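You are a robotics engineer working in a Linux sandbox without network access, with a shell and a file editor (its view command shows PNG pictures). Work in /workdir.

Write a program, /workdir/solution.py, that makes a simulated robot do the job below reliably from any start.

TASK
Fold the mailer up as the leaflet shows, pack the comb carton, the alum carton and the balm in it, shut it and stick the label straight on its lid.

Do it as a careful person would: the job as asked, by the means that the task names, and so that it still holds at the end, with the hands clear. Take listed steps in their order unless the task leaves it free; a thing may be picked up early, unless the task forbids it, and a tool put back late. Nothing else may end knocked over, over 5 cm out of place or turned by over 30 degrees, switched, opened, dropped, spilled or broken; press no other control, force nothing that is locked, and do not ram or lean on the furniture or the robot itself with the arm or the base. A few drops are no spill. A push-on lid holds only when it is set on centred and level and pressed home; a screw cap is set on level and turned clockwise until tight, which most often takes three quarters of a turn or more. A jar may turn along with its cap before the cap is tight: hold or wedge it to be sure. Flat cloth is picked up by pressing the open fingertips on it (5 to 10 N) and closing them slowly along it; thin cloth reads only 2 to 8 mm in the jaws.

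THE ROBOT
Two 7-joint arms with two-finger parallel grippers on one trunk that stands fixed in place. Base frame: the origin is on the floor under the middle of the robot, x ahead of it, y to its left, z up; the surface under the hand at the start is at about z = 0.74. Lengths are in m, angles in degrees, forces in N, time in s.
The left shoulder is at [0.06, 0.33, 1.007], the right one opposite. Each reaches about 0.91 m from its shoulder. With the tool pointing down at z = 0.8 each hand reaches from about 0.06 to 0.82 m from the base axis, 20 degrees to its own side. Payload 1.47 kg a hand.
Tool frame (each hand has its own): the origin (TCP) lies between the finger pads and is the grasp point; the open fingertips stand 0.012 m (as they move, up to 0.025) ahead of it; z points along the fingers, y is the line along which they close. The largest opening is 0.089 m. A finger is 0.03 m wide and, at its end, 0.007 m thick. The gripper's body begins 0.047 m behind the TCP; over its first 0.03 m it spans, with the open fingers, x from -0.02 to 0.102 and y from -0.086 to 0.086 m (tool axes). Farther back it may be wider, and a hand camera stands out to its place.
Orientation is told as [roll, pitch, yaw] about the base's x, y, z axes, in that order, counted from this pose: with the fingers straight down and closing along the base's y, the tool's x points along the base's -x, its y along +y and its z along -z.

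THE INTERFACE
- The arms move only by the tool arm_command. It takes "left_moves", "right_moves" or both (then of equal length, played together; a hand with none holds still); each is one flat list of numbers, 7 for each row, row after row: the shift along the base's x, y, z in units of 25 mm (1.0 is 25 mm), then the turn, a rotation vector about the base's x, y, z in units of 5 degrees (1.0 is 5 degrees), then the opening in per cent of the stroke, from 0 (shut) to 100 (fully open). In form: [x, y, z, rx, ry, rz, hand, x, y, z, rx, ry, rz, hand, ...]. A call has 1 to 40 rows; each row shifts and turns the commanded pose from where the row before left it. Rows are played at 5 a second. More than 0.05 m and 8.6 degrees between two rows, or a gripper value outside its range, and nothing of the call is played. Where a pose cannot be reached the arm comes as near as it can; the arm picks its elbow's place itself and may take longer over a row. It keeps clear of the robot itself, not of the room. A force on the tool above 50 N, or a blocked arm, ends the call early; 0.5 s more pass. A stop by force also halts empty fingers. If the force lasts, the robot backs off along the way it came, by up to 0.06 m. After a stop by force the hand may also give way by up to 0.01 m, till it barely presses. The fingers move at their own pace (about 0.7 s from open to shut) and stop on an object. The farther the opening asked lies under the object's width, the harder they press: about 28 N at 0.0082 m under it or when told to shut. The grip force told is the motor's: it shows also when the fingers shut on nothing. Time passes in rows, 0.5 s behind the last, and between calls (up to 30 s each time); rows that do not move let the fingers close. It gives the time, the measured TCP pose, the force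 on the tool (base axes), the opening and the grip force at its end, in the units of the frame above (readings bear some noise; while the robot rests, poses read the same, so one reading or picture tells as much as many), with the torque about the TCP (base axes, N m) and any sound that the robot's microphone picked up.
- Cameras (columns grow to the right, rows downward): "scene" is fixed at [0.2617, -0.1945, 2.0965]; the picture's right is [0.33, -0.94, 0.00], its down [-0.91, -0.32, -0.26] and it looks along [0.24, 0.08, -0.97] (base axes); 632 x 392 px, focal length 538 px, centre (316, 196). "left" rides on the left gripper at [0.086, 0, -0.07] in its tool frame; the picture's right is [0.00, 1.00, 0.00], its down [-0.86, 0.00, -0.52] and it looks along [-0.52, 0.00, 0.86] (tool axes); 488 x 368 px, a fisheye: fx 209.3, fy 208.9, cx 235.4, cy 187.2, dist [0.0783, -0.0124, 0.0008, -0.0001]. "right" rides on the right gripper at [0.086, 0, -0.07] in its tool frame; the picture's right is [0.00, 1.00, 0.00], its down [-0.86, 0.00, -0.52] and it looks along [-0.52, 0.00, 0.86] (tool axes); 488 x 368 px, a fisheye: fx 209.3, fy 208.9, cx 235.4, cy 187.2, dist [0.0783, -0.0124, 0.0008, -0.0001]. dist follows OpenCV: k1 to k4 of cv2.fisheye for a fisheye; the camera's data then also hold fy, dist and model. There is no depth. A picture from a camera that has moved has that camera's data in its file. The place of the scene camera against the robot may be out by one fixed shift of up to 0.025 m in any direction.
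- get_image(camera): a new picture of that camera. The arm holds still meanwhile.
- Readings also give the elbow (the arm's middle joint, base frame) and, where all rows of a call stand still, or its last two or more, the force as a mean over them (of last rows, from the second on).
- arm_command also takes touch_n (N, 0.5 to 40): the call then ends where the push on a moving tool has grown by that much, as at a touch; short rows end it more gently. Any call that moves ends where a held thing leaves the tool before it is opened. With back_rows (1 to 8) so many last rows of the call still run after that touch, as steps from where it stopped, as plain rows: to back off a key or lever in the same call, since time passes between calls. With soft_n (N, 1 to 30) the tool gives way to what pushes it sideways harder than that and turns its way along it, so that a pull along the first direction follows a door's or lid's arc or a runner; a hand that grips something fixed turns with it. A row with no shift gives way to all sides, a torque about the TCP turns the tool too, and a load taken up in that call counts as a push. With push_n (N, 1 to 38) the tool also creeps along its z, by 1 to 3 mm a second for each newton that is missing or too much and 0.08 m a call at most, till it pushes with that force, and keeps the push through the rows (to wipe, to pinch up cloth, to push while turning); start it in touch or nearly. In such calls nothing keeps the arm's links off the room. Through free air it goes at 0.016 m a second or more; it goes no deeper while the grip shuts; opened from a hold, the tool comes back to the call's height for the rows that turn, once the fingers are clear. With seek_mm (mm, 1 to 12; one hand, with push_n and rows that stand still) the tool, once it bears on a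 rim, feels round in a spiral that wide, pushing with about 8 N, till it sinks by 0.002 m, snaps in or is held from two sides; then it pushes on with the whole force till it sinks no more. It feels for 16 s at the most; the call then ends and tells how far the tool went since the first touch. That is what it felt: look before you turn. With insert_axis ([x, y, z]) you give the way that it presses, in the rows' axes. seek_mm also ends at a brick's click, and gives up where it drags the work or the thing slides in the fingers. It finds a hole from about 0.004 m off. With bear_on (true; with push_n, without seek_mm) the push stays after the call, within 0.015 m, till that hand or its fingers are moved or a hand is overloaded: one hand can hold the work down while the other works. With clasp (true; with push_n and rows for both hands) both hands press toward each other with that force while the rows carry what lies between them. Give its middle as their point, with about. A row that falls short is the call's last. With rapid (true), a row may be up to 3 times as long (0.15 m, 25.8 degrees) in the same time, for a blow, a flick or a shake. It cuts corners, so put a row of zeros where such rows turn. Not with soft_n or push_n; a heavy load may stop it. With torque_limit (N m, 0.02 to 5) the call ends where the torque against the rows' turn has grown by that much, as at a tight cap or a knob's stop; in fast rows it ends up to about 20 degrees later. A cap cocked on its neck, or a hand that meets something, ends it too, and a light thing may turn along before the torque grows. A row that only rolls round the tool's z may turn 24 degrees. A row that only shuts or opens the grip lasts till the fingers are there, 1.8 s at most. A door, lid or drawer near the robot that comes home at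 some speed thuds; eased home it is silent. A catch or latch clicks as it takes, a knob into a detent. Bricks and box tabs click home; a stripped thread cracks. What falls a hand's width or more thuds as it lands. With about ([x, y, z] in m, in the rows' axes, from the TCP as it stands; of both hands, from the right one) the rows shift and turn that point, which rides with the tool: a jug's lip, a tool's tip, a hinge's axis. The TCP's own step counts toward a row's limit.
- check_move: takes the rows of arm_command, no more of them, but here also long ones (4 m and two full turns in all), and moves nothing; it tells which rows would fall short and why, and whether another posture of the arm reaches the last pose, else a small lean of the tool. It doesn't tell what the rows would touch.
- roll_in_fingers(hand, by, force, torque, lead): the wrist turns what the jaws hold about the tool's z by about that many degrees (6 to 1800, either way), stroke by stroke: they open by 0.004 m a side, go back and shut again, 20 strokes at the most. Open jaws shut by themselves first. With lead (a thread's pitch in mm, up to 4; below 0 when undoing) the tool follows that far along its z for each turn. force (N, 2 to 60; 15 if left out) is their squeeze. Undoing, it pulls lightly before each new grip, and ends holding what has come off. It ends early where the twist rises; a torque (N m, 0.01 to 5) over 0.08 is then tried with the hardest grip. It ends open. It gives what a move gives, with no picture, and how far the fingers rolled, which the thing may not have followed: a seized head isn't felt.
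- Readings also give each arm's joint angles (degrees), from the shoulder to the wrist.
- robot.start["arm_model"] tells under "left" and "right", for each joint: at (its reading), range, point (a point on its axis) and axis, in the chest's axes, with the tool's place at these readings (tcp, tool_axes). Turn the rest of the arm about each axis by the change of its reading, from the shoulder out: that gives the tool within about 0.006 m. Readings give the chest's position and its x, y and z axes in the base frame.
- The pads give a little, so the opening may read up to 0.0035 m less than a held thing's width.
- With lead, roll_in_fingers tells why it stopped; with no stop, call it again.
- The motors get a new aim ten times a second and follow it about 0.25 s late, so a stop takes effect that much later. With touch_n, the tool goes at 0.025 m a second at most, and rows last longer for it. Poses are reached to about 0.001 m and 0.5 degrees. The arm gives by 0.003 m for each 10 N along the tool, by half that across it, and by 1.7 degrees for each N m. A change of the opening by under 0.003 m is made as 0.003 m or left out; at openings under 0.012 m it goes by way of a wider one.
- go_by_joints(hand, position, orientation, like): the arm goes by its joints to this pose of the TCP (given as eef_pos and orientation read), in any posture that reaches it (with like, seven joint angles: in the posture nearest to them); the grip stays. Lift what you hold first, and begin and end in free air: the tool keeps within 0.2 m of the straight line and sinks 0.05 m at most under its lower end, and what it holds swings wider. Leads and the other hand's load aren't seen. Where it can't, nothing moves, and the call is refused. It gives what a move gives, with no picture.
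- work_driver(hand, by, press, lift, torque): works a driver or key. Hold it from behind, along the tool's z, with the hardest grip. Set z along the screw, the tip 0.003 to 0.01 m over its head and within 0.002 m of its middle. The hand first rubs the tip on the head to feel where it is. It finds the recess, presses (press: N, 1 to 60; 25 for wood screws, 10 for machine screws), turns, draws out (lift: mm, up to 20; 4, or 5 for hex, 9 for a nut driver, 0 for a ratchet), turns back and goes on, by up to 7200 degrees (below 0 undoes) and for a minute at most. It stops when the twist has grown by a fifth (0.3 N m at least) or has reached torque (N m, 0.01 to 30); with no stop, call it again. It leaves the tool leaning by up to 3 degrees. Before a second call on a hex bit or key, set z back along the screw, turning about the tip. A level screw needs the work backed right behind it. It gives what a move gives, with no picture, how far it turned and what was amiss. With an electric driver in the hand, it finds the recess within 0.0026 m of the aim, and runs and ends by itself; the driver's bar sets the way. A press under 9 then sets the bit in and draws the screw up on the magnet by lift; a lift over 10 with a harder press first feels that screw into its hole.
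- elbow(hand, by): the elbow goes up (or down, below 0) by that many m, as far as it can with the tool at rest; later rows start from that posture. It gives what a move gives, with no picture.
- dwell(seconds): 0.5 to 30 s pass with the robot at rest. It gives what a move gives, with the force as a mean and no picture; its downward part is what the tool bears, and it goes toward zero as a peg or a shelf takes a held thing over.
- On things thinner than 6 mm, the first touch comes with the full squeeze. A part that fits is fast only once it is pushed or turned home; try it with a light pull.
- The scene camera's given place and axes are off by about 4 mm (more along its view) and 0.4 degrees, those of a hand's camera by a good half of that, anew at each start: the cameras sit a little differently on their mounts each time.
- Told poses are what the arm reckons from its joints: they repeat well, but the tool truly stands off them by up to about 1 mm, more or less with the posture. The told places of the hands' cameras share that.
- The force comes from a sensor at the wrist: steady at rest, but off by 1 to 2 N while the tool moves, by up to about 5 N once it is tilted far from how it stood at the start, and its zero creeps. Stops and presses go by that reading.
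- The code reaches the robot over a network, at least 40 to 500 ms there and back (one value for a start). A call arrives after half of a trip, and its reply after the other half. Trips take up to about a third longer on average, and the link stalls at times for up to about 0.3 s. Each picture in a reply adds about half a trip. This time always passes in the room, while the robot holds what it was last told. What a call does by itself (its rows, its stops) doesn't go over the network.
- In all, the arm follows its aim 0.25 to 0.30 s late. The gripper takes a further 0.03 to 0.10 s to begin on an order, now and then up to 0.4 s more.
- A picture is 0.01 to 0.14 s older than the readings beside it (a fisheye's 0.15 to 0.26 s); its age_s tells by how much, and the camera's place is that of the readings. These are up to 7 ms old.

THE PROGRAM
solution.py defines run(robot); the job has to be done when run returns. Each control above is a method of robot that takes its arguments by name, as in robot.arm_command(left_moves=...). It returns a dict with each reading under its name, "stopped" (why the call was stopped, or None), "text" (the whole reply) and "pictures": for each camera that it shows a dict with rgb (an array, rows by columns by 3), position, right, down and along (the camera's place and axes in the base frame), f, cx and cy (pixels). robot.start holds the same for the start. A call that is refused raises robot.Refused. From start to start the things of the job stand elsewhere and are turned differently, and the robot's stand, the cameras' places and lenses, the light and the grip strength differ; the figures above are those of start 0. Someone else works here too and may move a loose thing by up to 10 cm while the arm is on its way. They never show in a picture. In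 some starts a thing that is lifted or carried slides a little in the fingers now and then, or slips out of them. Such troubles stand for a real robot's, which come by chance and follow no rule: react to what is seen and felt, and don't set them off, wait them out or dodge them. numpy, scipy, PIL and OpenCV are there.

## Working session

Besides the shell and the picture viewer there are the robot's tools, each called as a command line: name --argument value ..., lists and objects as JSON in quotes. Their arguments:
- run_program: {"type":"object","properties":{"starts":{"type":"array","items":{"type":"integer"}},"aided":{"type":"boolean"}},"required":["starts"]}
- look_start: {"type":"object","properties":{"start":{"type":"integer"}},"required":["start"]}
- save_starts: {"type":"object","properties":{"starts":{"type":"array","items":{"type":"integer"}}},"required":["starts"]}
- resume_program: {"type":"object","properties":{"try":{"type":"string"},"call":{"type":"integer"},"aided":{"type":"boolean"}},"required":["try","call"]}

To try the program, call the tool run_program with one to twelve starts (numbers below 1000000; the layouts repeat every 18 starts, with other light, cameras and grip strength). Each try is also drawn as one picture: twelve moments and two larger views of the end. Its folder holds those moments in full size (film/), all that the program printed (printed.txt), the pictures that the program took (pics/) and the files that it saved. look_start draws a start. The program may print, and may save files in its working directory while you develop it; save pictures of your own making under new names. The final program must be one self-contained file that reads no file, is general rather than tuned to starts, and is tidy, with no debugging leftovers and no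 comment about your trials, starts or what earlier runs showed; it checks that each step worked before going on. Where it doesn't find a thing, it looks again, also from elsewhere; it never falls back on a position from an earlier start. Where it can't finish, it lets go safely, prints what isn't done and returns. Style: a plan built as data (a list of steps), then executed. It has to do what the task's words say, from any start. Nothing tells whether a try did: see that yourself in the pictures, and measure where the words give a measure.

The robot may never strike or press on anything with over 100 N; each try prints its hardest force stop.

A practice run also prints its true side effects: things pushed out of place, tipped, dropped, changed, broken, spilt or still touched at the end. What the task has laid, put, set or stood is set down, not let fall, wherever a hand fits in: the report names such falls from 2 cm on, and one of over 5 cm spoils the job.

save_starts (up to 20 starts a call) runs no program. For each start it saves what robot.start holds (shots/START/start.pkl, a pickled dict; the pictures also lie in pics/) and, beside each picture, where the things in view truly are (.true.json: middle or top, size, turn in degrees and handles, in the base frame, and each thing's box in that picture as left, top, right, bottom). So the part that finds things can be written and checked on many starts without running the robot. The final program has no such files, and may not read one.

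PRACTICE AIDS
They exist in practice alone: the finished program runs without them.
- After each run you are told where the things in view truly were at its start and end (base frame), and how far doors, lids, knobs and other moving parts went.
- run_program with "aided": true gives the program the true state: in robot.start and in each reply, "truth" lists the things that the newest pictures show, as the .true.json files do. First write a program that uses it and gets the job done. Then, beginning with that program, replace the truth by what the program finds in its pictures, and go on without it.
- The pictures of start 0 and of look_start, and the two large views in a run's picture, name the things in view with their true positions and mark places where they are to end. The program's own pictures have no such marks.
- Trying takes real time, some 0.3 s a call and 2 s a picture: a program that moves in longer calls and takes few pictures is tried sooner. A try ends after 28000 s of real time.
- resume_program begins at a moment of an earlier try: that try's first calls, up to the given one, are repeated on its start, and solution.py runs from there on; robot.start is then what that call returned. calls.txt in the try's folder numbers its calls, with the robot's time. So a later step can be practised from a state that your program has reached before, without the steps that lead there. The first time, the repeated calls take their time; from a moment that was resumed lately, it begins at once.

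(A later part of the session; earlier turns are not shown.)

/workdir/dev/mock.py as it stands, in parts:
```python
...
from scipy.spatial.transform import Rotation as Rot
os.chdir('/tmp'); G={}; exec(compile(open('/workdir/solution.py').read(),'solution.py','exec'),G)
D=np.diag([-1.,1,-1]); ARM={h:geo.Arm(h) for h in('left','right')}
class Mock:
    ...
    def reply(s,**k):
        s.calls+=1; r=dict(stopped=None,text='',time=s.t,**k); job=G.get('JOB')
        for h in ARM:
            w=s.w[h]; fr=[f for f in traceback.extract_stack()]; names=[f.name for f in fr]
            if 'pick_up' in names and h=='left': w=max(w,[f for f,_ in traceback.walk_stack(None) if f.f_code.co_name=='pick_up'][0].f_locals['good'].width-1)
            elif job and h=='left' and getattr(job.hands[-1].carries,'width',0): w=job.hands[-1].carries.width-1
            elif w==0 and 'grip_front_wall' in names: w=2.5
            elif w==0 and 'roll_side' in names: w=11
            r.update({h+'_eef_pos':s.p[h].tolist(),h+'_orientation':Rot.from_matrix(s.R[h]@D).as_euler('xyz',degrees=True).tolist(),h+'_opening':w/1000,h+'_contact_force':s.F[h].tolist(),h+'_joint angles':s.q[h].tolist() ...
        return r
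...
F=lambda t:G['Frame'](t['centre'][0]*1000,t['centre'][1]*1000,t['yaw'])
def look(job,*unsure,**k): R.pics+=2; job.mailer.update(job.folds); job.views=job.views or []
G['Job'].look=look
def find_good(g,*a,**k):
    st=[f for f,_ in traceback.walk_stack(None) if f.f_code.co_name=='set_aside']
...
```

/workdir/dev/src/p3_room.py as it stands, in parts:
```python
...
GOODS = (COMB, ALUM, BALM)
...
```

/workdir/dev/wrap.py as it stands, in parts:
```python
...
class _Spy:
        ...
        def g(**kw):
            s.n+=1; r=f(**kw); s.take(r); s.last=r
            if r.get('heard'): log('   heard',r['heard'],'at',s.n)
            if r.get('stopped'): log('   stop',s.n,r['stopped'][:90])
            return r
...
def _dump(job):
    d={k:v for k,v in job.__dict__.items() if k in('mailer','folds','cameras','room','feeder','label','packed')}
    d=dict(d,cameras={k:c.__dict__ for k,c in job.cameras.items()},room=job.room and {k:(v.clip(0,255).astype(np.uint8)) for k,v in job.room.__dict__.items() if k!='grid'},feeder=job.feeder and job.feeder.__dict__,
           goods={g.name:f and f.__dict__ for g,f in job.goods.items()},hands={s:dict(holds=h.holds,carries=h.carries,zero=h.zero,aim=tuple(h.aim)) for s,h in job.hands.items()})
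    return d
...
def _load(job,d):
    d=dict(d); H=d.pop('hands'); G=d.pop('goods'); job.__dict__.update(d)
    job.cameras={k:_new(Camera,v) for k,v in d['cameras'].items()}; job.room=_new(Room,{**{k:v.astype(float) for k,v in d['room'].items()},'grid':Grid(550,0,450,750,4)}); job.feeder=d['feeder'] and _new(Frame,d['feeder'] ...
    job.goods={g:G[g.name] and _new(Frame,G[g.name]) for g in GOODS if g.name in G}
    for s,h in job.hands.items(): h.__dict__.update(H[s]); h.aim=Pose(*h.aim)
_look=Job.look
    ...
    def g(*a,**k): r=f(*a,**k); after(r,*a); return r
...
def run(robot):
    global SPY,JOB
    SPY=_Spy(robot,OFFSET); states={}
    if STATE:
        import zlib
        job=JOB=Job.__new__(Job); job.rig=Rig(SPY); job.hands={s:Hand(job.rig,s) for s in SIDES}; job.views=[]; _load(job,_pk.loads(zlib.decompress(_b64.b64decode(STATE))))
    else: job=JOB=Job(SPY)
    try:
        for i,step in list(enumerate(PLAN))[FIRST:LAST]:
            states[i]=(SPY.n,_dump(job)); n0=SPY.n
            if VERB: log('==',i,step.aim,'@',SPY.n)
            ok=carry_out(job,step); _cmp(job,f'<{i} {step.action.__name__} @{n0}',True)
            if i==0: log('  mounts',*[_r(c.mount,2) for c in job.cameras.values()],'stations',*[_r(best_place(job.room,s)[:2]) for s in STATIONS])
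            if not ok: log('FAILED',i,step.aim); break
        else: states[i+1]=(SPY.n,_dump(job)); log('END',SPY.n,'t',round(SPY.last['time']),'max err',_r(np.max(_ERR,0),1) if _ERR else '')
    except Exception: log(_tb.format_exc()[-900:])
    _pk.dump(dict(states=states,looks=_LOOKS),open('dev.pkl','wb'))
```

```bash
cd /workdir/dev; wc -l src/*.py | tail -12 | tr '\n' ' '; python - <<'EOF'
s=open('mock.py').read()
s=s.replace("walk_stack(None)","walk_stack(sys._getframe())")
s=s.replace("def look(job,*unsure,**k): R.pics+=2;","def look(job,*unsure,**k):\n    for n in unsure: job.folds.setdefault(n,{'back':24,'front':17}.get(n,0))\n    R.pics+=2;")
open('mock.py','w').write(s)
EOF
time python mock.py 17 1 3 15
```

```text
  162 src/p0_geometry.py   110 src/p1_shapes.py   170 src/p2_vision.py   101 src/p3_room.py   145 src/p4_motion.py   143 src/p5_job.py   149 src/p6_prepare.py   220 src/p7_fold.py    87 src/p8_pack.py   141 src/p9_close.py    62 src/pz_plan.py  1490 total solution.py:1512: UserWarning: Gimbal lock detected. Setting third angle to zero since it is not possible to uniquely determine all angles.
  s.n+=1; r=f(**kw); s.take(r); s.last=r
Traceback (most recent call last):
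  File "/workdir/dev/mock.py", line 83, in <module>
    R=Mock(n); G['_LOG'].seek(0); G['_LOG'].truncate(); G['run'](R)
                                                        ~~~~~~~~^^^
  File "solution.py", line 1583, in run
    _pk.dump(dict(states=states,looks=_LOOKS),open('dev.pkl','wb'))
    ~~~~~~~~^^^^^^^^^^^^^^^^^^^^^^^^^^^^^^^^^^^^^^^^^^^^^^^^^^^^^^^
_pickle.PicklingError: Can't pickle <class 'Good'>: attribute lookup Good on builtins failed

real	0m37.784s
user	0m37.427s
sys	0m0.572s
```

```bash
cd /workdir/dev; python - <<'EOF'
s=open('wrap.py').read()
s=s.replace("'feeder','label','packed')}","'feeder')}; d['packed']=[g.name for g in job.packed]").replace("carries=h.carries","carries=None")
s=s.replace("    for s,h in job.hands.items(): h.__dict__.update(H[s])","    job.packed=[g for g in GOODS if g.name in d['packed']]\n    for s,h in job.hands.items(): h.__dict__.update(H[s])")
open('wrap.py','w').write(s)
s=open('mock.py').read()
s=s.replace("os.chdir('/tmp');","import warnings,tempfile; warnings.simplefilter('ignore'); os.chdir(tempfile.mkdtemp());")
s=s.replace("elif w==0 and 'grip_front_wall' in names","elif w==0 and ('grip_front_wall' in names or 'crease_flap' in names)")
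open('mock.py','w').write(s)
EOF
./mk tries=1; (python mock.py 17 1 0 2 4 5 6 7 8 > /tmp/m1 2>&1 &  python mock.py 3 15 9 10 11 12 13 14 16 > /tmp/m2 2>&1; wait); cat /tmp/m1 /tmp/m2 | sed 's/stations//;s/ carton//g;s/ ; END.*//'
```

```text
#17 calls 451 pics 133 rows 2461  [440,0] [485,0] [465,0] ; aside balm [420,274]
      start_front_wall/lift_edge arms=0, start_front_wall/lift_edge/push arms=0, sweep_ear/fly/fly r IK j7=167, sweep_ear/fly/fly r IK j6=165, fold_back_ear/sweep_ear r IK j7=165, fold_back_ear/sweep_ear/trace r IK j7=155, fly/let_go/ease_off l hits lid=1, fold_front_ear/sweep_ear r IK j7=83, fold_front_ear/sweep_ear/trace r IK j7=81, press_down/fly/fly r IK j6=74, fly/let_go/ease_off r hits front=3, fly/let_go/ease_off r hits lid=1, roll_side/trace arms=13, roll_side arms=1, stand_back_wall/fly/fly r IK j6=19, stand_back_wall/trace r IK j6=2, crease_wing/fly/fly r IK j7=4, crease_wing/fly/fly r IK j6=159, crease_wing r IK j7=144, crease_wing/trace r IK j7=132, crease_wing r IK j6=120, stand_off/fly/fly r IK j6=118, shut_lid/fly/fly r IK j6=116, shut_lid/trace r IK j6=99, stick_label/take_label r feeder=0, stick_label/fly/fly r IK j2=400, stick_label/fly/fly l IK j7=15, stick_label r IK j2=441, stand_off/fly/fly r IK j2=472
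#1 calls 455 pics 135 rows 2524  [305,0] [440,0] [400,0] ; aside alum [348,454] ; aside balm [472,274]
      sweep_ear/fly/fly r IK j7=125, sweep_ear/fly/fly r IK j6=110, fold_back_ear/sweep_ear r IK j7=122, fold_back_ear/sweep_ear/trace r IK j7=112, fly/let_go/ease_off l hits lid=1, fly/let_go/ease_off r hits front=3, fly/let_go/ease_off r hits lid=1, stick_label/take_label r feeder=0, stick_label/fly/fly r IK j7=223, stick_label r IK j7=254, stand_off/fly/fly r IK j7=233, stand_off/fly/fly r IK j2=40
#0 calls 456 pics 135 rows 2537  [440,0] [530,0] [465,0] ; aside comb [560,302] ; aside alum [444,278]
      fly/let_go/ease_off l hits lid=1, fly/let_go/ease_off r hits front=3, fly/let_go/ease_off r hits lid=1, take_label/fly/fly r IK j4=29, stick_label/take_label r IK j4=82, stick_label/take_label r feeder=0, stick_label/fly/fly r IK j4=38, stick_label/fly/fly l IK j7=13, stand_off/fly/fly r IK j7=16, stand_off/fly/fly r IK j2=62
#2 calls 442 pics 133 rows 2464  [305,-5] [450,70] [405,90] ; aside balm [496,350]
      fold_back_wall/fly/fly r feeder=1, fold_back_wall/trace r feeder=0, fly/let_go/ease_off l hits lid=1, fly/let_go/ease_off r hits front=3, fly/let_go/ease_off r hits lid=1, pick_up/fly/fly l IK j7=613, pick_up/fly/fly l IK j2=211, stand_off/fly/fly l IK j7=84, stand_off/fly/fly l IK j2=387, stand_off/fly/fly l IK j1=136, stick_label/take_label r feeder=0, stick_label/fly/fly r feeder=1, stick_label/fly/fly r IK j7=213, stick_label r IK j5=65, stand_off/fly/fly r IK j5=17
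#4 calls 468 pics 135 rows 2564  [435,-15] [480,0] [465,0] ; aside comb [408,302] ; aside alum [584,242]
      start_front_wall/lift_edge arms=5, start_front_wall/lift_edge/push arms=5, sweep_ear/fly/fly r IK j7=167, sweep_ear/fly/fly r IK j6=165, fold_back_ear/sweep_ear r IK j7=165, fold_back_ear/sweep_ear/trace r IK j7=155, fly/let_go/ease_off l hits lid=1, fold_front_ear/sweep_ear r IK j7=83, fold_front_ear/sweep_ear/trace r IK j7=81, press_down/fly/fly r IK j6=74, fly/let_go/ease_off r hits front=3, fly/let_go/ease_off r hits lid=1, roll_side/trace arms=13, roll_side arms=1, stand_back_wall/fly/fly r IK j6=19, stand_back_wall/trace r IK j6=2, crease_wing/fly/fly r IK j7=4, crease_wing/fly/fly r IK j6=159, crease_wing r IK j7=144, crease_wing/trace r IK j7=132, crease_wing r IK j6=120, stand_off/fly/fly r IK j6=118, shut_lid/fly/fly r IK j6=116, shut_lid/trace r IK j6=99, take_label/fly/fly r IK j6=432, stick_label/take_label r IK j2=552, stick_label/take_label r feeder=0, stick_label/fly/fly r IK j2=604, stick_label/fly/fly l IK j7=13, stick_label r IK j2=441, stand_off/fly/fly r IK j2=472
#5 calls 472 pics 137 rows 2637  [405,95] [495,60] [500,90] ; aside comb [380,486] ; aside alum [500,462] ; aside balm [280,550]
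      fly/let_go/ease_off l hits lid=1, fly/let_go/ease_off r hits front=3, fly/let_go/ease_off r hits lid=1, pack l IK j7=8, pick_up/fly/fly l IK j7=56, pick_up/fly/fly l IK j2=86, pick_up/fly/fly l IK j1=331, stand_off/fly/fly l IK j7=614, shut_lid/fly/fly r IK j4=2, stick_label/take_label r feeder=0, stick_label/fly/fly r IK j7=21, stick_label/fly/fly l IK j7=16
#6 calls 438 pics 131 rows 2443  [330,0] [465,-10] [420,-10]
      sweep_ear/fly/fly r IK j7=140, sweep_ear/fly/fly r IK j6=131, fold_back_ear/sweep_ear r IK j7=138, fold_back_ear/sweep_ear/trace r IK j7=128, fly/let_go/ease_off l hits lid=1, fold_front_ear/sweep_ear r IK j7=61, fold_front_ear/sweep_ear/trace r IK j7=59, press_down/fly/fly r IK j6=52, fly/let_go/ease_off r hits front=3, fly/let_go/ease_off r hits lid=1, roll_side/trace arms=8, crease_wing/fly/fly r IK j7=3, crease_wing/fly/fly r IK j6=129, crease_wing r IK j6=116, crease_wing r IK j7=109, crease_wing/trace r IK j7=104, stand_off/fly/fly r IK j6=95, shut_lid/fly/fly r IK j6=120, shut_lid/trace r IK j6=85, shut_lid/trace arms=0, shut_lid/dab arms=2, shut_lid/dab/ease_off arms=1, fly/let_go/ease_off arms=1, stick_label/take_label r feeder=0, stick_label/fly/fly r feeder=3, stick_label/fly/fly r IK j2=387, stand_off/fly/fly r IK j7=9, stand_off/fly/fly r IK j2=40
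#7 calls 451 pics 133 rows 2478  [365,0] [480,0] [460,0] ; aside balm [432,274]
      sweep_ear/fly/fly r IK j7=163, sweep_ear/fly/fly r IK j6=160, fold_back_ear/sweep_ear r IK j7=161, fold_back_ear/sweep_ear/trace r IK j7=152, fly/let_go/ease_off l hits lid=1, fold_front_ear/sweep_ear r IK j7=80, fold_front_ear/sweep_ear/trace r IK j7=78, press_down/fly/fly r IK j6=71, fly/let_go/ease_off r hits front=3, fly/let_go/ease_off r hits lid=1, roll_side/trace arms=12, roll_side arms=0, stand_back_wall/fly/fly r IK j6=14, crease_wing/fly/fly r IK j7=3, crease_wing/fly/fly r IK j6=154, crease_wing r IK j7=140, crease_wing/trace r IK j7=128, crease_wing r IK j6=117, stand_off/fly/fly r IK j6=115, shut_lid/fly/fly r IK j6=117, shut_lid/trace r IK j6=100, shut_lid/trace arms=2, stick_label/take_label r feeder=0, stick_label/fly/fly r feeder=2, stick_label/fly/fly r IK j2=398, stick_label r IK j2=440, stand_off/fly/fly r IK j2=527
#8 calls 423 pics 131 rows 2459  [305,95] [440,35] [390,35]
      fly/let_go/ease_off l hits lid=1, fly/let_go/ease_off r hits front=3, fly/let_go/ease_off r hits lid=1, stick_label/take_label r feeder=0, stick_label/fly/fly r feeder=2, stick_label/fly/fly r IK j7=223, stick_label r IK j7=240, stick_label r IK j5=83, stand_off/fly/fly r IK j2=327
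#3 calls 456 pics 135 rows 2576  [335,125] [460,55] [420,70] ; aside alum [364,402] ; aside balm [452,370]
      fly/let_go/ease_off l hits lid=1, fly/let_go/ease_off r hits front=3, fly/let_go/ease_off r hits lid=1, take_label/fly/fly r IK j4=10, stick_label/take_label r IK j4=120, stick_label/take_label r feeder=0, stick_label/take_label r IK j2=212, stick_label/take_label r IK j1=202, stick_label/fly/fly r IK j1=413, stick_label/fly/fly r IK j2=572, stand_off/fly/fly r IK j7=4, stand_off/fly/fly r IK j6=315
#15 calls 468 pics 135 rows 2488  [440,0] [485,0] [465,0] ; aside alum [548,274] ; aside balm [424,274]
      sweep_ear/fly/fly r IK j7=167, sweep_ear/fly/fly r IK j6=165, fold_back_ear/sweep_ear r IK j7=165, fold_back_ear/sweep_ear/trace r IK j7=155, fly/let_go/ease_off l hits lid=1, fold_front_ear/sweep_ear r IK j7=83, fold_front_ear/sweep_ear/trace r IK j7=81, press_down/fly/fly r IK j6=74, fly/let_go/ease_off r hits front=3, fly/let_go/ease_off r hits lid=1, roll_side/trace arms=13, roll_side arms=1, stand_back_wall/fly/fly r IK j6=19, stand_back_wall/trace r IK j6=2, crease_wing/fly/fly r IK j7=4, crease_wing/fly/fly r IK j6=159, crease_wing r IK j7=144, crease_wing/trace r IK j7=132, crease_wing r IK j6=120, stand_off/fly/fly r IK j6=118, shut_lid/fly/fly r IK j6=116, shut_lid/trace r IK j6=99, take_label/fly/fly r IK j6=116, stick_label/take_label r IK j6=227, stick_label/take_label r feeder=0, stick_label/fly/fly r IK j6=223, stick_label/fly/fly r IK j7=2, stick_label/fly/fly r IK j2=400, stick_label/fly/fly l IK j7=11, stick_label r IK j2=441, stand_off/fly/fly r IK j2=472
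#9 calls 442 pics 133 rows 2508  [310,15] [445,70] [400,95] ; aside alum [448,374]
      fold_back_wall/fly/fly r feeder=14, fly/let_go/ease_off l hits lid=1, fly/let_go/ease_off r hits front=3, fly/let_go/ease_off r hits lid=1, pick_up/fly/fly l IK j7=11, pick_up/fly/fly l IK j2=50, pick_up/fly/fly l IK j1=203, stand_off/fly/fly l IK j7=43, stand_off/fly/fly l IK j2=351, stand_off/fly/fly l IK j6=106, stand_off/fly/fly l IK j1=139, stick_label/take_label r feeder=0, stick_label/fly/fly r IK j7=193, stick_label r IK j5=64, stand_off/fly/fly r IK j5=15
#10 calls 438 pics 131 rows 2514  [360,0] [480,0] [460,10]
      sweep_ear/fly/fly r IK j7=160, sweep_ear/fly/fly r IK j6=156, fold_back_ear/sweep_ear r IK j7=158, fold_back_ear/sweep_ear/trace r IK j7=149, fly/let_go/ease_off l hits lid=1, fold_front_ear/sweep_ear r IK j7=76, fold_front_ear/sweep_ear/trace r IK j7=74, press_down/fly/fly r IK j7=68, press_down/fly/fly r IK j6=63, fly/let_go/ease_off r hits front=3, fly/let_go/ease_off r hits lid=1, roll_side/trace arms=13, roll_side arms=0, stand_back_wall/fly/fly r IK j6=14, crease_wing/fly/fly r IK j6=150, crease_wing r IK j7=137, crease_wing/trace r IK j7=126, crease_wing r IK j6=113, stand_off/fly/fly r IK j6=656, shut_lid/fly/fly r IK j6=115, shut_lid/trace r IK j6=98, shut_lid/trace arms=2, stick_label/take_label r feeder=0, stick_label/fly/fly r IK j2=396, stick_label/fly/fly l IK j7=5, stick_label r IK j2=434, stand_off/fly/fly r IK j2=469
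#11 calls 467 pics 135 rows 2467  [440,15] [475,5] [450,40] ; aside alum [372,334] ; aside balm [464,318]
      fold_back_wall/fly/fly r leaflet=150, fold_back_wall/fly/fly r feeder=1, fold_back_wall/trace r leaflet=150, sweep_ear/fly/fly r IK j7=144, sweep_ear/fly/fly r IK j6=135, fold_back_ear/sweep_ear r IK j7=143, fold_back_ear/sweep_ear/trace r IK j7=134, fly/let_go/ease_off l hits lid=1, fold_front_ear/sweep_ear r IK j7=60, fold_front_ear/sweep_ear/trace r IK j7=56, press_down/fly/fly r IK j7=53, press_down/fly/fly r IK j6=47, fly/let_go/ease_off r hits front=3, fly/let_go/ease_off r hits lid=1, roll_side/trace arms=13, roll_side arms=0, crease_wing/fly/fly r IK j7=5, crease_wing/fly/fly r IK j6=129, crease_wing r IK j7=123, crease_wing/trace r IK j7=112, crease_wing r IK j6=95, stand_off/fly/fly r IK j6=92, shut_lid/fly/fly r IK j6=103, shut_lid/trace r IK j6=87, shut_lid/trace arms=9, shut_lid/dab arms=0, take_label/fly/fly r IK j6=94, stick_label/take_label r IK j6=159, stick_label/take_label r feeder=0, stick_label/fly/fly r IK j6=150, stick_label/fly/fly r IK j2=386, stick_label r IK j2=417, stand_off/fly/fly r IK j2=478
#12 calls 438 pics 133 rows 2487  [375,50] [490,30] [465,75] ; aside comb [544,442]
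      fly/let_go/ease_off l hits lid=1, fly/let_go/ease_off r hits front=3, fly/let_go/ease_off r hits lid=1, pick_up/fly/fly l IK j7=40, pick_up/fly/fly l IK j2=88, pick_up/fly/fly l IK j1=128, stand_off/fly/fly l IK j7=607, stick_label/take_label r feeder=0, stick_label/fly/fly r feeder=3, stick_label/fly/fly r IK j7=208, stick_label r IK j7=216
#13 calls 466 pics 135 rows 2513  [365,45] [480,0] [455,0] ; aside comb [600,262] ; aside alum [484,286]
      sweep_ear/fly/fly r IK j7=159, sweep_ear/fly/fly r IK j6=155, fold_back_ear/sweep_ear r IK j7=158, fold_back_ear/sweep_ear/trace r IK j7=148, fly/let_go/ease_off l hits lid=1, fold_front_ear/sweep_ear r IK j7=77, fold_front_ear/sweep_ear/trace r IK j7=75, press_down/fly/fly r IK j6=68, fly/let_go/ease_off r hits front=3, fly/let_go/ease_off r hits lid=1, roll_side/trace arms=14, roll_side arms=1, stand_back_wall/fly/fly r IK j6=5, crease_wing/fly/fly r IK j6=150, crease_wing r IK j7=136, crease_wing/trace r IK j7=125, crease_wing r IK j6=114, stand_off/fly/fly r IK j6=610, shut_lid/fly/fly r IK j6=120, shut_lid/trace r IK j6=103, shut_lid/trace arms=2, shut_lid/dab arms=0, take_label/fly/fly r IK j6=21, stick_label/take_label r IK j6=234, stick_label/take_label r feeder=0, stick_label/fly/fly r IK j6=118, stick_label/fly/fly r IK j2=396, stick_label r IK j2=439, stand_off/fly/fly r IK j2=468
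#14 calls 470 pics 135 rows 2539  [440,0] [480,0] [465,0] ; aside comb [628,358] ; aside alum [380,274]
      sweep_ear/fly/fly r IK j7=167, sweep_ear/fly/fly r IK j6=165, fold_back_ear/sweep_ear r IK j7=165, fold_back_ear/sweep_ear/trace r IK j7=155, fly/let_go/ease_off l hits lid=1, fold_front_ear/sweep_ear r IK j7=83, fold_front_ear/sweep_ear/trace r IK j7=81, press_down/fly/fly r IK j6=74, fly/let_go/ease_off r hits front=3, fly/let_go/ease_off r hits lid=1, roll_side/trace arms=13, roll_side arms=1, stand_back_wall/fly/fly r IK j6=19, stand_back_wall/trace r IK j6=2, crease_wing/fly/fly r IK j7=4, crease_wing/fly/fly r IK j6=159, crease_wing r IK j7=144, crease_wing/trace r IK j7=132, crease_wing r IK j6=120, stand_off/fly/fly r IK j6=118, shut_lid/fly/fly r IK j6=116, shut_lid/trace r IK j6=99, take_label/fly/fly r IK j6=98, stick_label/take_label r IK j6=171, stick_label/take_label r feeder=0, stick_label/fly/fly r IK j6=168, stick_label/fly/fly r IK j2=400, stick_label/fly/fly l IK j7=9, stick_label r IK j2=441, stand_off/fly/fly r IK j2=472
#16 calls 425 pics 131 rows 2483  [400,65] [495,40] [465,90]
      fly/let_go/ease_off l hits lid=1, fly/let_go/ease_off r hits front=3, fly/let_go/ease_off r hits lid=1, pick_up/fly/fly l IK j7=35, pick_up/fly/fly l IK j2=75, pick_up/fly/fly l IK j1=247, stand_off/fly/fly l IK j7=615, stick_label/take_label r feeder=0, stick_label/fly/fly r IK j7=198, stick_label r IK j5=63, stand_off/fly/fly r IK j5=18
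```

```bash
cd /workdir/dev; wc -l src/*.py; cat mk; cat src/p0_geometry.py src/p1_shapes.py
```

```text
  162 src/p0_geometry.py
  110 src/p1_shapes.py
  170 src/p2_vision.py
  101 src/p3_room.py
  145 src/p4_motion.py
  143 src/p5_job.py
  149 src/p6_prepare.py
  220 src/p7_fold.py
   87 src/p8_pack.py
  141 src/p9_close.py
   62 src/pz_plan.py
 1490 total
#!/usr/bin/env python
"""mk final | mk [run=NNN first=i] [last=j] [tries=n] [verb=1]"""
import sys,glob,pickle,zlib,base64,py_compile
src=''.join(open(f).read() for f in sorted(glob.glob('/workdir/dev/src/p*.py')))
if sys.argv[1:]!=['final']:
    o=dict(a.split('=') for a in sys.argv[1:]); first=int(o.get('first',0)); n=0; st=None
    if 'run' in o:
        d=glob.glob(f'/workdir/runs/{o["run"]}*')[0]; n,S=pickle.load(open(glob.glob(d+'/**/dev.pkl',recursive=True)[0],'rb'))['states'][first]; st=base64.b64encode(zlib.compress(pickle.dumps(S))).decode()
        print('resume',d.split('/')[-1],n)
    src+=f'\nOFFSET={n}; FIRST={first}; LAST={o.get("last")}; VERB={o.get("verb",0)}; STATE={st!r}\n'+(f'ATTEMPTS={o["tries"]}\n' if 'tries' in o else '')+open('/workdir/dev/wrap.py').read()
open('/workdir/solution.py','w').write(src); py_compile.compile('/workdir/solution.py',doraise=True)
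"""Fold a flat mailer into a box, pack three goods in it, shut it and label it.

Lengths are in mm and angles in degrees. The mailer's own frame has its origin on
the table under the middle of its floor: u runs to the right along the walls, v
toward the lid and z up. A side is -1 (left) or +1 (right), for hands and panels.
"""
from typing import Callable, NamedTuple

import cv2
import numpy as np
from scipy.spatial.transform import Rotation

LEFT, RIGHT = SIDES = (-1, 1)
X, Y, Z = np.eye(3)
TABLE = 740.0                        # height of the table in the base frame
CARD = 3.0                           # thickness of the mailer's board
FLOOR_V = 43.5                       # half depth of its floor
WALL_TOP = 68.2                      # height of its double side walls
LID_TOP = 66.5                       # and of its shut lid
DOWN = np.diag([-1.0, 1.0, -1.0])    # tool axes at orientation [0, 0, 0]


class Trouble(Exception):
    """Something did not go as planned; the step may be tried again."""


def need(condition, complaint):
    if not condition:
        raise Trouble(complaint)


# ---------------------------------------------------------------- geometry

def sin(angle):
    return np.sin(np.radians(angle))


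def cos(angle):
    return np.cos(np.radians(angle))


def wrap(angle):
    return (angle + 180) % 360 - 180


def bearing(vector):
    return np.degrees(np.arctan2(vector[1], vector[0]))


def heading(angle):
    return np.array([cos(angle), sin(angle), 0.0])


def unit(vector):
    vector = np.asarray(vector, float)
    return vector / np.maximum(np.linalg.norm(vector, axis=-1, keepdims=True), 1e-12)


def rot(axis, angle):
    x, y, z = unit(axis)
    k = np.array([[0, -z, y], [z, 0, -x], [-y, x, 0]])
    return np.eye(3) + sin(angle) * k + (1 - cos(angle)) * k @ k


def span(first, last, step=5):
    return np.linspace(first, last, int(abs(last - first) / step) + 2)


def ramp(x, *knots):
    """Piecewise linear function through the (x, y) knots."""
    return np.interp(x, *zip(*knots))


class Pose(NamedTuple):
    """A hand's tool centre point, its axes (as columns) and its opening."""
    p: np.ndarray
    R: np.ndarray
    w: float

    def plus(self, shift):
        return self._replace(p=self.p + shift)

    def opened(self, w):
        return self._replace(w=w)


class Frame:
    """A frame that lies on the table."""

    def __init__(self, x, y, yaw):
        self.origin, self.yaw, self.R = np.array([x, y, TABLE]), yaw, rot(Z, yaw)

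    def point(self, local):
        return self.origin + np.asarray(local, float) @ self.R.T

    def local(self, point):
        return (point - self.origin) @ self.R

    def __call__(self, pose):
        return Pose(self.point(pose.p), self.R @ pose.R, pose.w)


class Crease:
    """A fold line through `origin`; its panel runs `out` at angle 0 and folds toward `up`."""

    def __init__(self, origin, out, up=Z):
        self.origin, self.out, self.up = np.array(origin, float), unit(out), unit(up)
        self.axis = np.cross(self.out, self.up)

    def along(self, angle):
        return cos(angle) * self.out + sin(angle) * self.up

    def inward(self, angle):
        return cos(angle) * self.up - sin(angle) * self.out

    def at(self, angle, radius, outside=CARD / 2):
        """A point beside the panel, on its outer face unless told otherwise."""
        return self.origin + radius * self.along(angle) - outside * self.inward(angle)

    def swing(self, angle, point):
        return self.origin + rot(self.axis, angle) @ (point - self.origin)


def tool(back, camera):
    """Tool axes from the direction fingertips-to-wrist and the side that the camera is on."""
    z = -unit(back)
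    x = unit(camera - z * (z @ camera))
    return np.array([x, np.cross(z, x), z]).T


def leaning(angle, toward, camera):
    return tool(cos(angle) * Z + sin(angle) * toward, camera)


def slanted(side, outward, frontward, camera):
    """A tool whose wrist lies out to one side of the mailer and toward its front."""
    lean = Rotation.from_rotvec([frontward, side * outward, 0], degrees=True)
    return lean.as_matrix() @ tool(Z, camera)


def fingers_ahead(w):
    """How far the fingertips stand ahead of the tool centre point at this opening."""
    return np.sqrt(55 ** 2 - (w / 2 - 9) ** 2) - 29.9


def tips_at(point, R, w=0.0, spot=(0, 0, 0)):
    """The pose that puts a spot of the fingertips (tool axes, from their middle) at a point."""
    return Pose(np.asarray(point, float) - R @ (np.asarray(spot) + fingers_ahead(w) * Z), R, w)


def leading_corner(R, w, direction):
    """The spot of the fingertips that comes first when they move in this direction."""
    return np.clip(30 * (direction @ R), -1, 1) * [15, w / 2 + 7, 0]


def blade(R, point, normal):
    """The pose in which the shut fingers just touch a plane from behind."""
    corners = np.array([[x, y, z] for x in (-15, 15)
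                        for y, z in ((-7, 0), (7, 0), (-13, -11), (13, -11))])
    return tips_at(point - normal * (corners @ R.T @ normal).max(), R)


# ---------------------------------------------------------------- shapes

class Panel(NamedTuple):
    """A convex flat piece; it hinges on its parent `crease` mm from the origin along `out`."""
    outline: list
    parent: object = None
    out: np.ndarray = X
    crease: float = 0.0


def mailer_panels():
    def across(half):
        return half + [(-u, v) for u, v in half[::-1]]

    def strip(u0, v0, u1, v1):
        return [(u0, -v0), (u1, -v1), (u1, v1), (u0, v0)]

    ear = [(80, 47), (116, 47), (118.5, 50), (118.5, 92), (95, 107), (80, 107)]
    wing = [(72.2, 112), (90, 115), (103, 122), (116, 133), (128, 148), (128, 167), (72.2, 187)]
    panels = {
        "floor": Panel(across([(83.2, -FLOOR_V), (83.2, FLOOR_V)])),
        "front": Panel(across([(80, -FLOOR_V), (80, -110)]), "floor", -Y, FLOOR_V),
        "back": Panel(across([(80, FLOOR_V), (80, 108.6)]), "floor", Y, FLOOR_V),
        "lid": Panel(across([(73, 108.6), (73, 193)]), "back", Y, 108.6),
        "flap": Panel(across([(68, 192.1), (68, 236), (62, 248), (50, 253)]), "lid", Y, 192.1),
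    }
    for s in SIDES:
        for name, outline, parent, crease in (
                ("front ear", [(u, -v) for u, v in ear], "front", 80),
                ("back ear", ear, "back", 80),
                ("wing", wing, "lid", 72.2),
                ("outer", strip(83.2, 45, 148.2, 45), "floor", 83.2),
                ("top", strip(148.2, 41.5, 155.2, 41.5), ("outer", s), 148.2),
                ("inner", strip(155.2, 41.5, 218.5, 38.3), ("top", s), 155.2)):
            panels[name, s] = Panel([(s * u, v) for u, v in outline], parent, s * X, crease)
    return panels


class Shape:
    """Hinged panels. A state is a dict of "x", "y", "yaw", "z" and each panel's fold."""

    def __init__(self, panels, thickness, spacing):
        self.panels, self.thickness = panels, thickness
        self.faces, self.middles, rims = [], [], []
        for index, panel in enumerate(panels.values()):
            corners = np.array([(u, v, 0) for u, v in panel.outline], float)
            middle = corners.mean(0) + thickness / 2 * Z
            faces = [(*Z, thickness), (*-Z, 0)]
            for a, b in zip(corners, np.roll(corners, 1, 0)):
                tangent = unit(b - a)
                normal = np.cross(tangent, Z)
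                normal *= np.sign(normal @ (a - middle))
                faces.append((*normal, normal @ a))
                count = max(1, round(np.linalg.norm(b - a) / spacing))
                rims += [(index, *(a + (b - a) * (k + 0.5) / count + z * Z), *tangent)
                         for k in range(count) for z in (0, thickness)]
            self.faces.append(np.array(faces))
            self.middles.append(middle)
        rims = np.array(rims)
        self.owner, self.rim, self.tangent = rims[:, 0].astype(int), rims[:, 1:4], rims[:, 4:]

    def placed(self, state):
        """Each panel's rotation and shift in the base frame."""
        frames = {None: (rot(Z, state["yaw"]),
                         np.array([state["x"], state["y"], TABLE + state.get("z", 0)]))}
        for name, panel in self.panels.items():
            R, t = frames[panel.parent]
            if state.get(name):
                fold = rot((panel.out[1], -panel.out[0], 0), state[name])
                hinge = panel.out * panel.crease + self.thickness / 2 * Z
                R, t = R @ fold, t + R @ (hinge - fold @ hinge)
            frames[name] = R, t
        return [np.array([frames[name][k] for name in self.panels]) for k in (0, 1)]

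    def points(self, state, which=slice(None)):
        R, t = self.placed(state)
        owner = self.owner[which]
        return np.einsum("nij,nj->ni", R[owner], self.rim[which]) + t[owner]

    def hit(self, placed, eye, rays):
        """Which of the rays from the eye meet a panel."""
        met = np.zeros(len(rays), bool)
        for R, t, faces in zip(*placed, self.faces):
            normals = faces[:, :3] @ R.T
            rate = rays @ normals.T + 1e-12
            reach = (faces[:, 3] - normals @ (eye - t)) / rate
            enter = np.where(rate < 0, reach, 0).max(1)
            met |= enter < np.where(rate > 0, reach, np.inf).min(1)
        return met

    def contour(self, state, view, everywhere=False):
        """The rim points on the silhouette: their indices, places, tangents and outward normals."""
        R, t = placed = self.placed(state)
        points = self.points(state)
        tangents = np.einsum("nij,nj->ni", R[self.owner], self.tangent)
        middles = (np.einsum("nij,nj->ni", R, self.middles) + t)[self.owner]
        rays = unit(points - view.eye)
        outward = unit(np.cross(tangents, rays))
        outward *= np.sign((outward * (points - middles)).sum(1))[:, None]
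        keep = np.flatnonzero(view.shows(view.project(points)) | everywhere)
        for pixels in (0.01, 1.5, 3):
            beside = rays[keep] + outward[keep] * pixels / view.f[0]
            keep = keep[~self.hit(placed, view.eye, beside)]
        return keep, points[keep], tangents[keep], outward[keep]


MAILER = Shape(mailer_panels(), CARD, 6)
LABEL = Shape({"label": Panel([(-38, -22), (38, -22), (38, 22), (-38, 22)])}, 0.1, 3)
```

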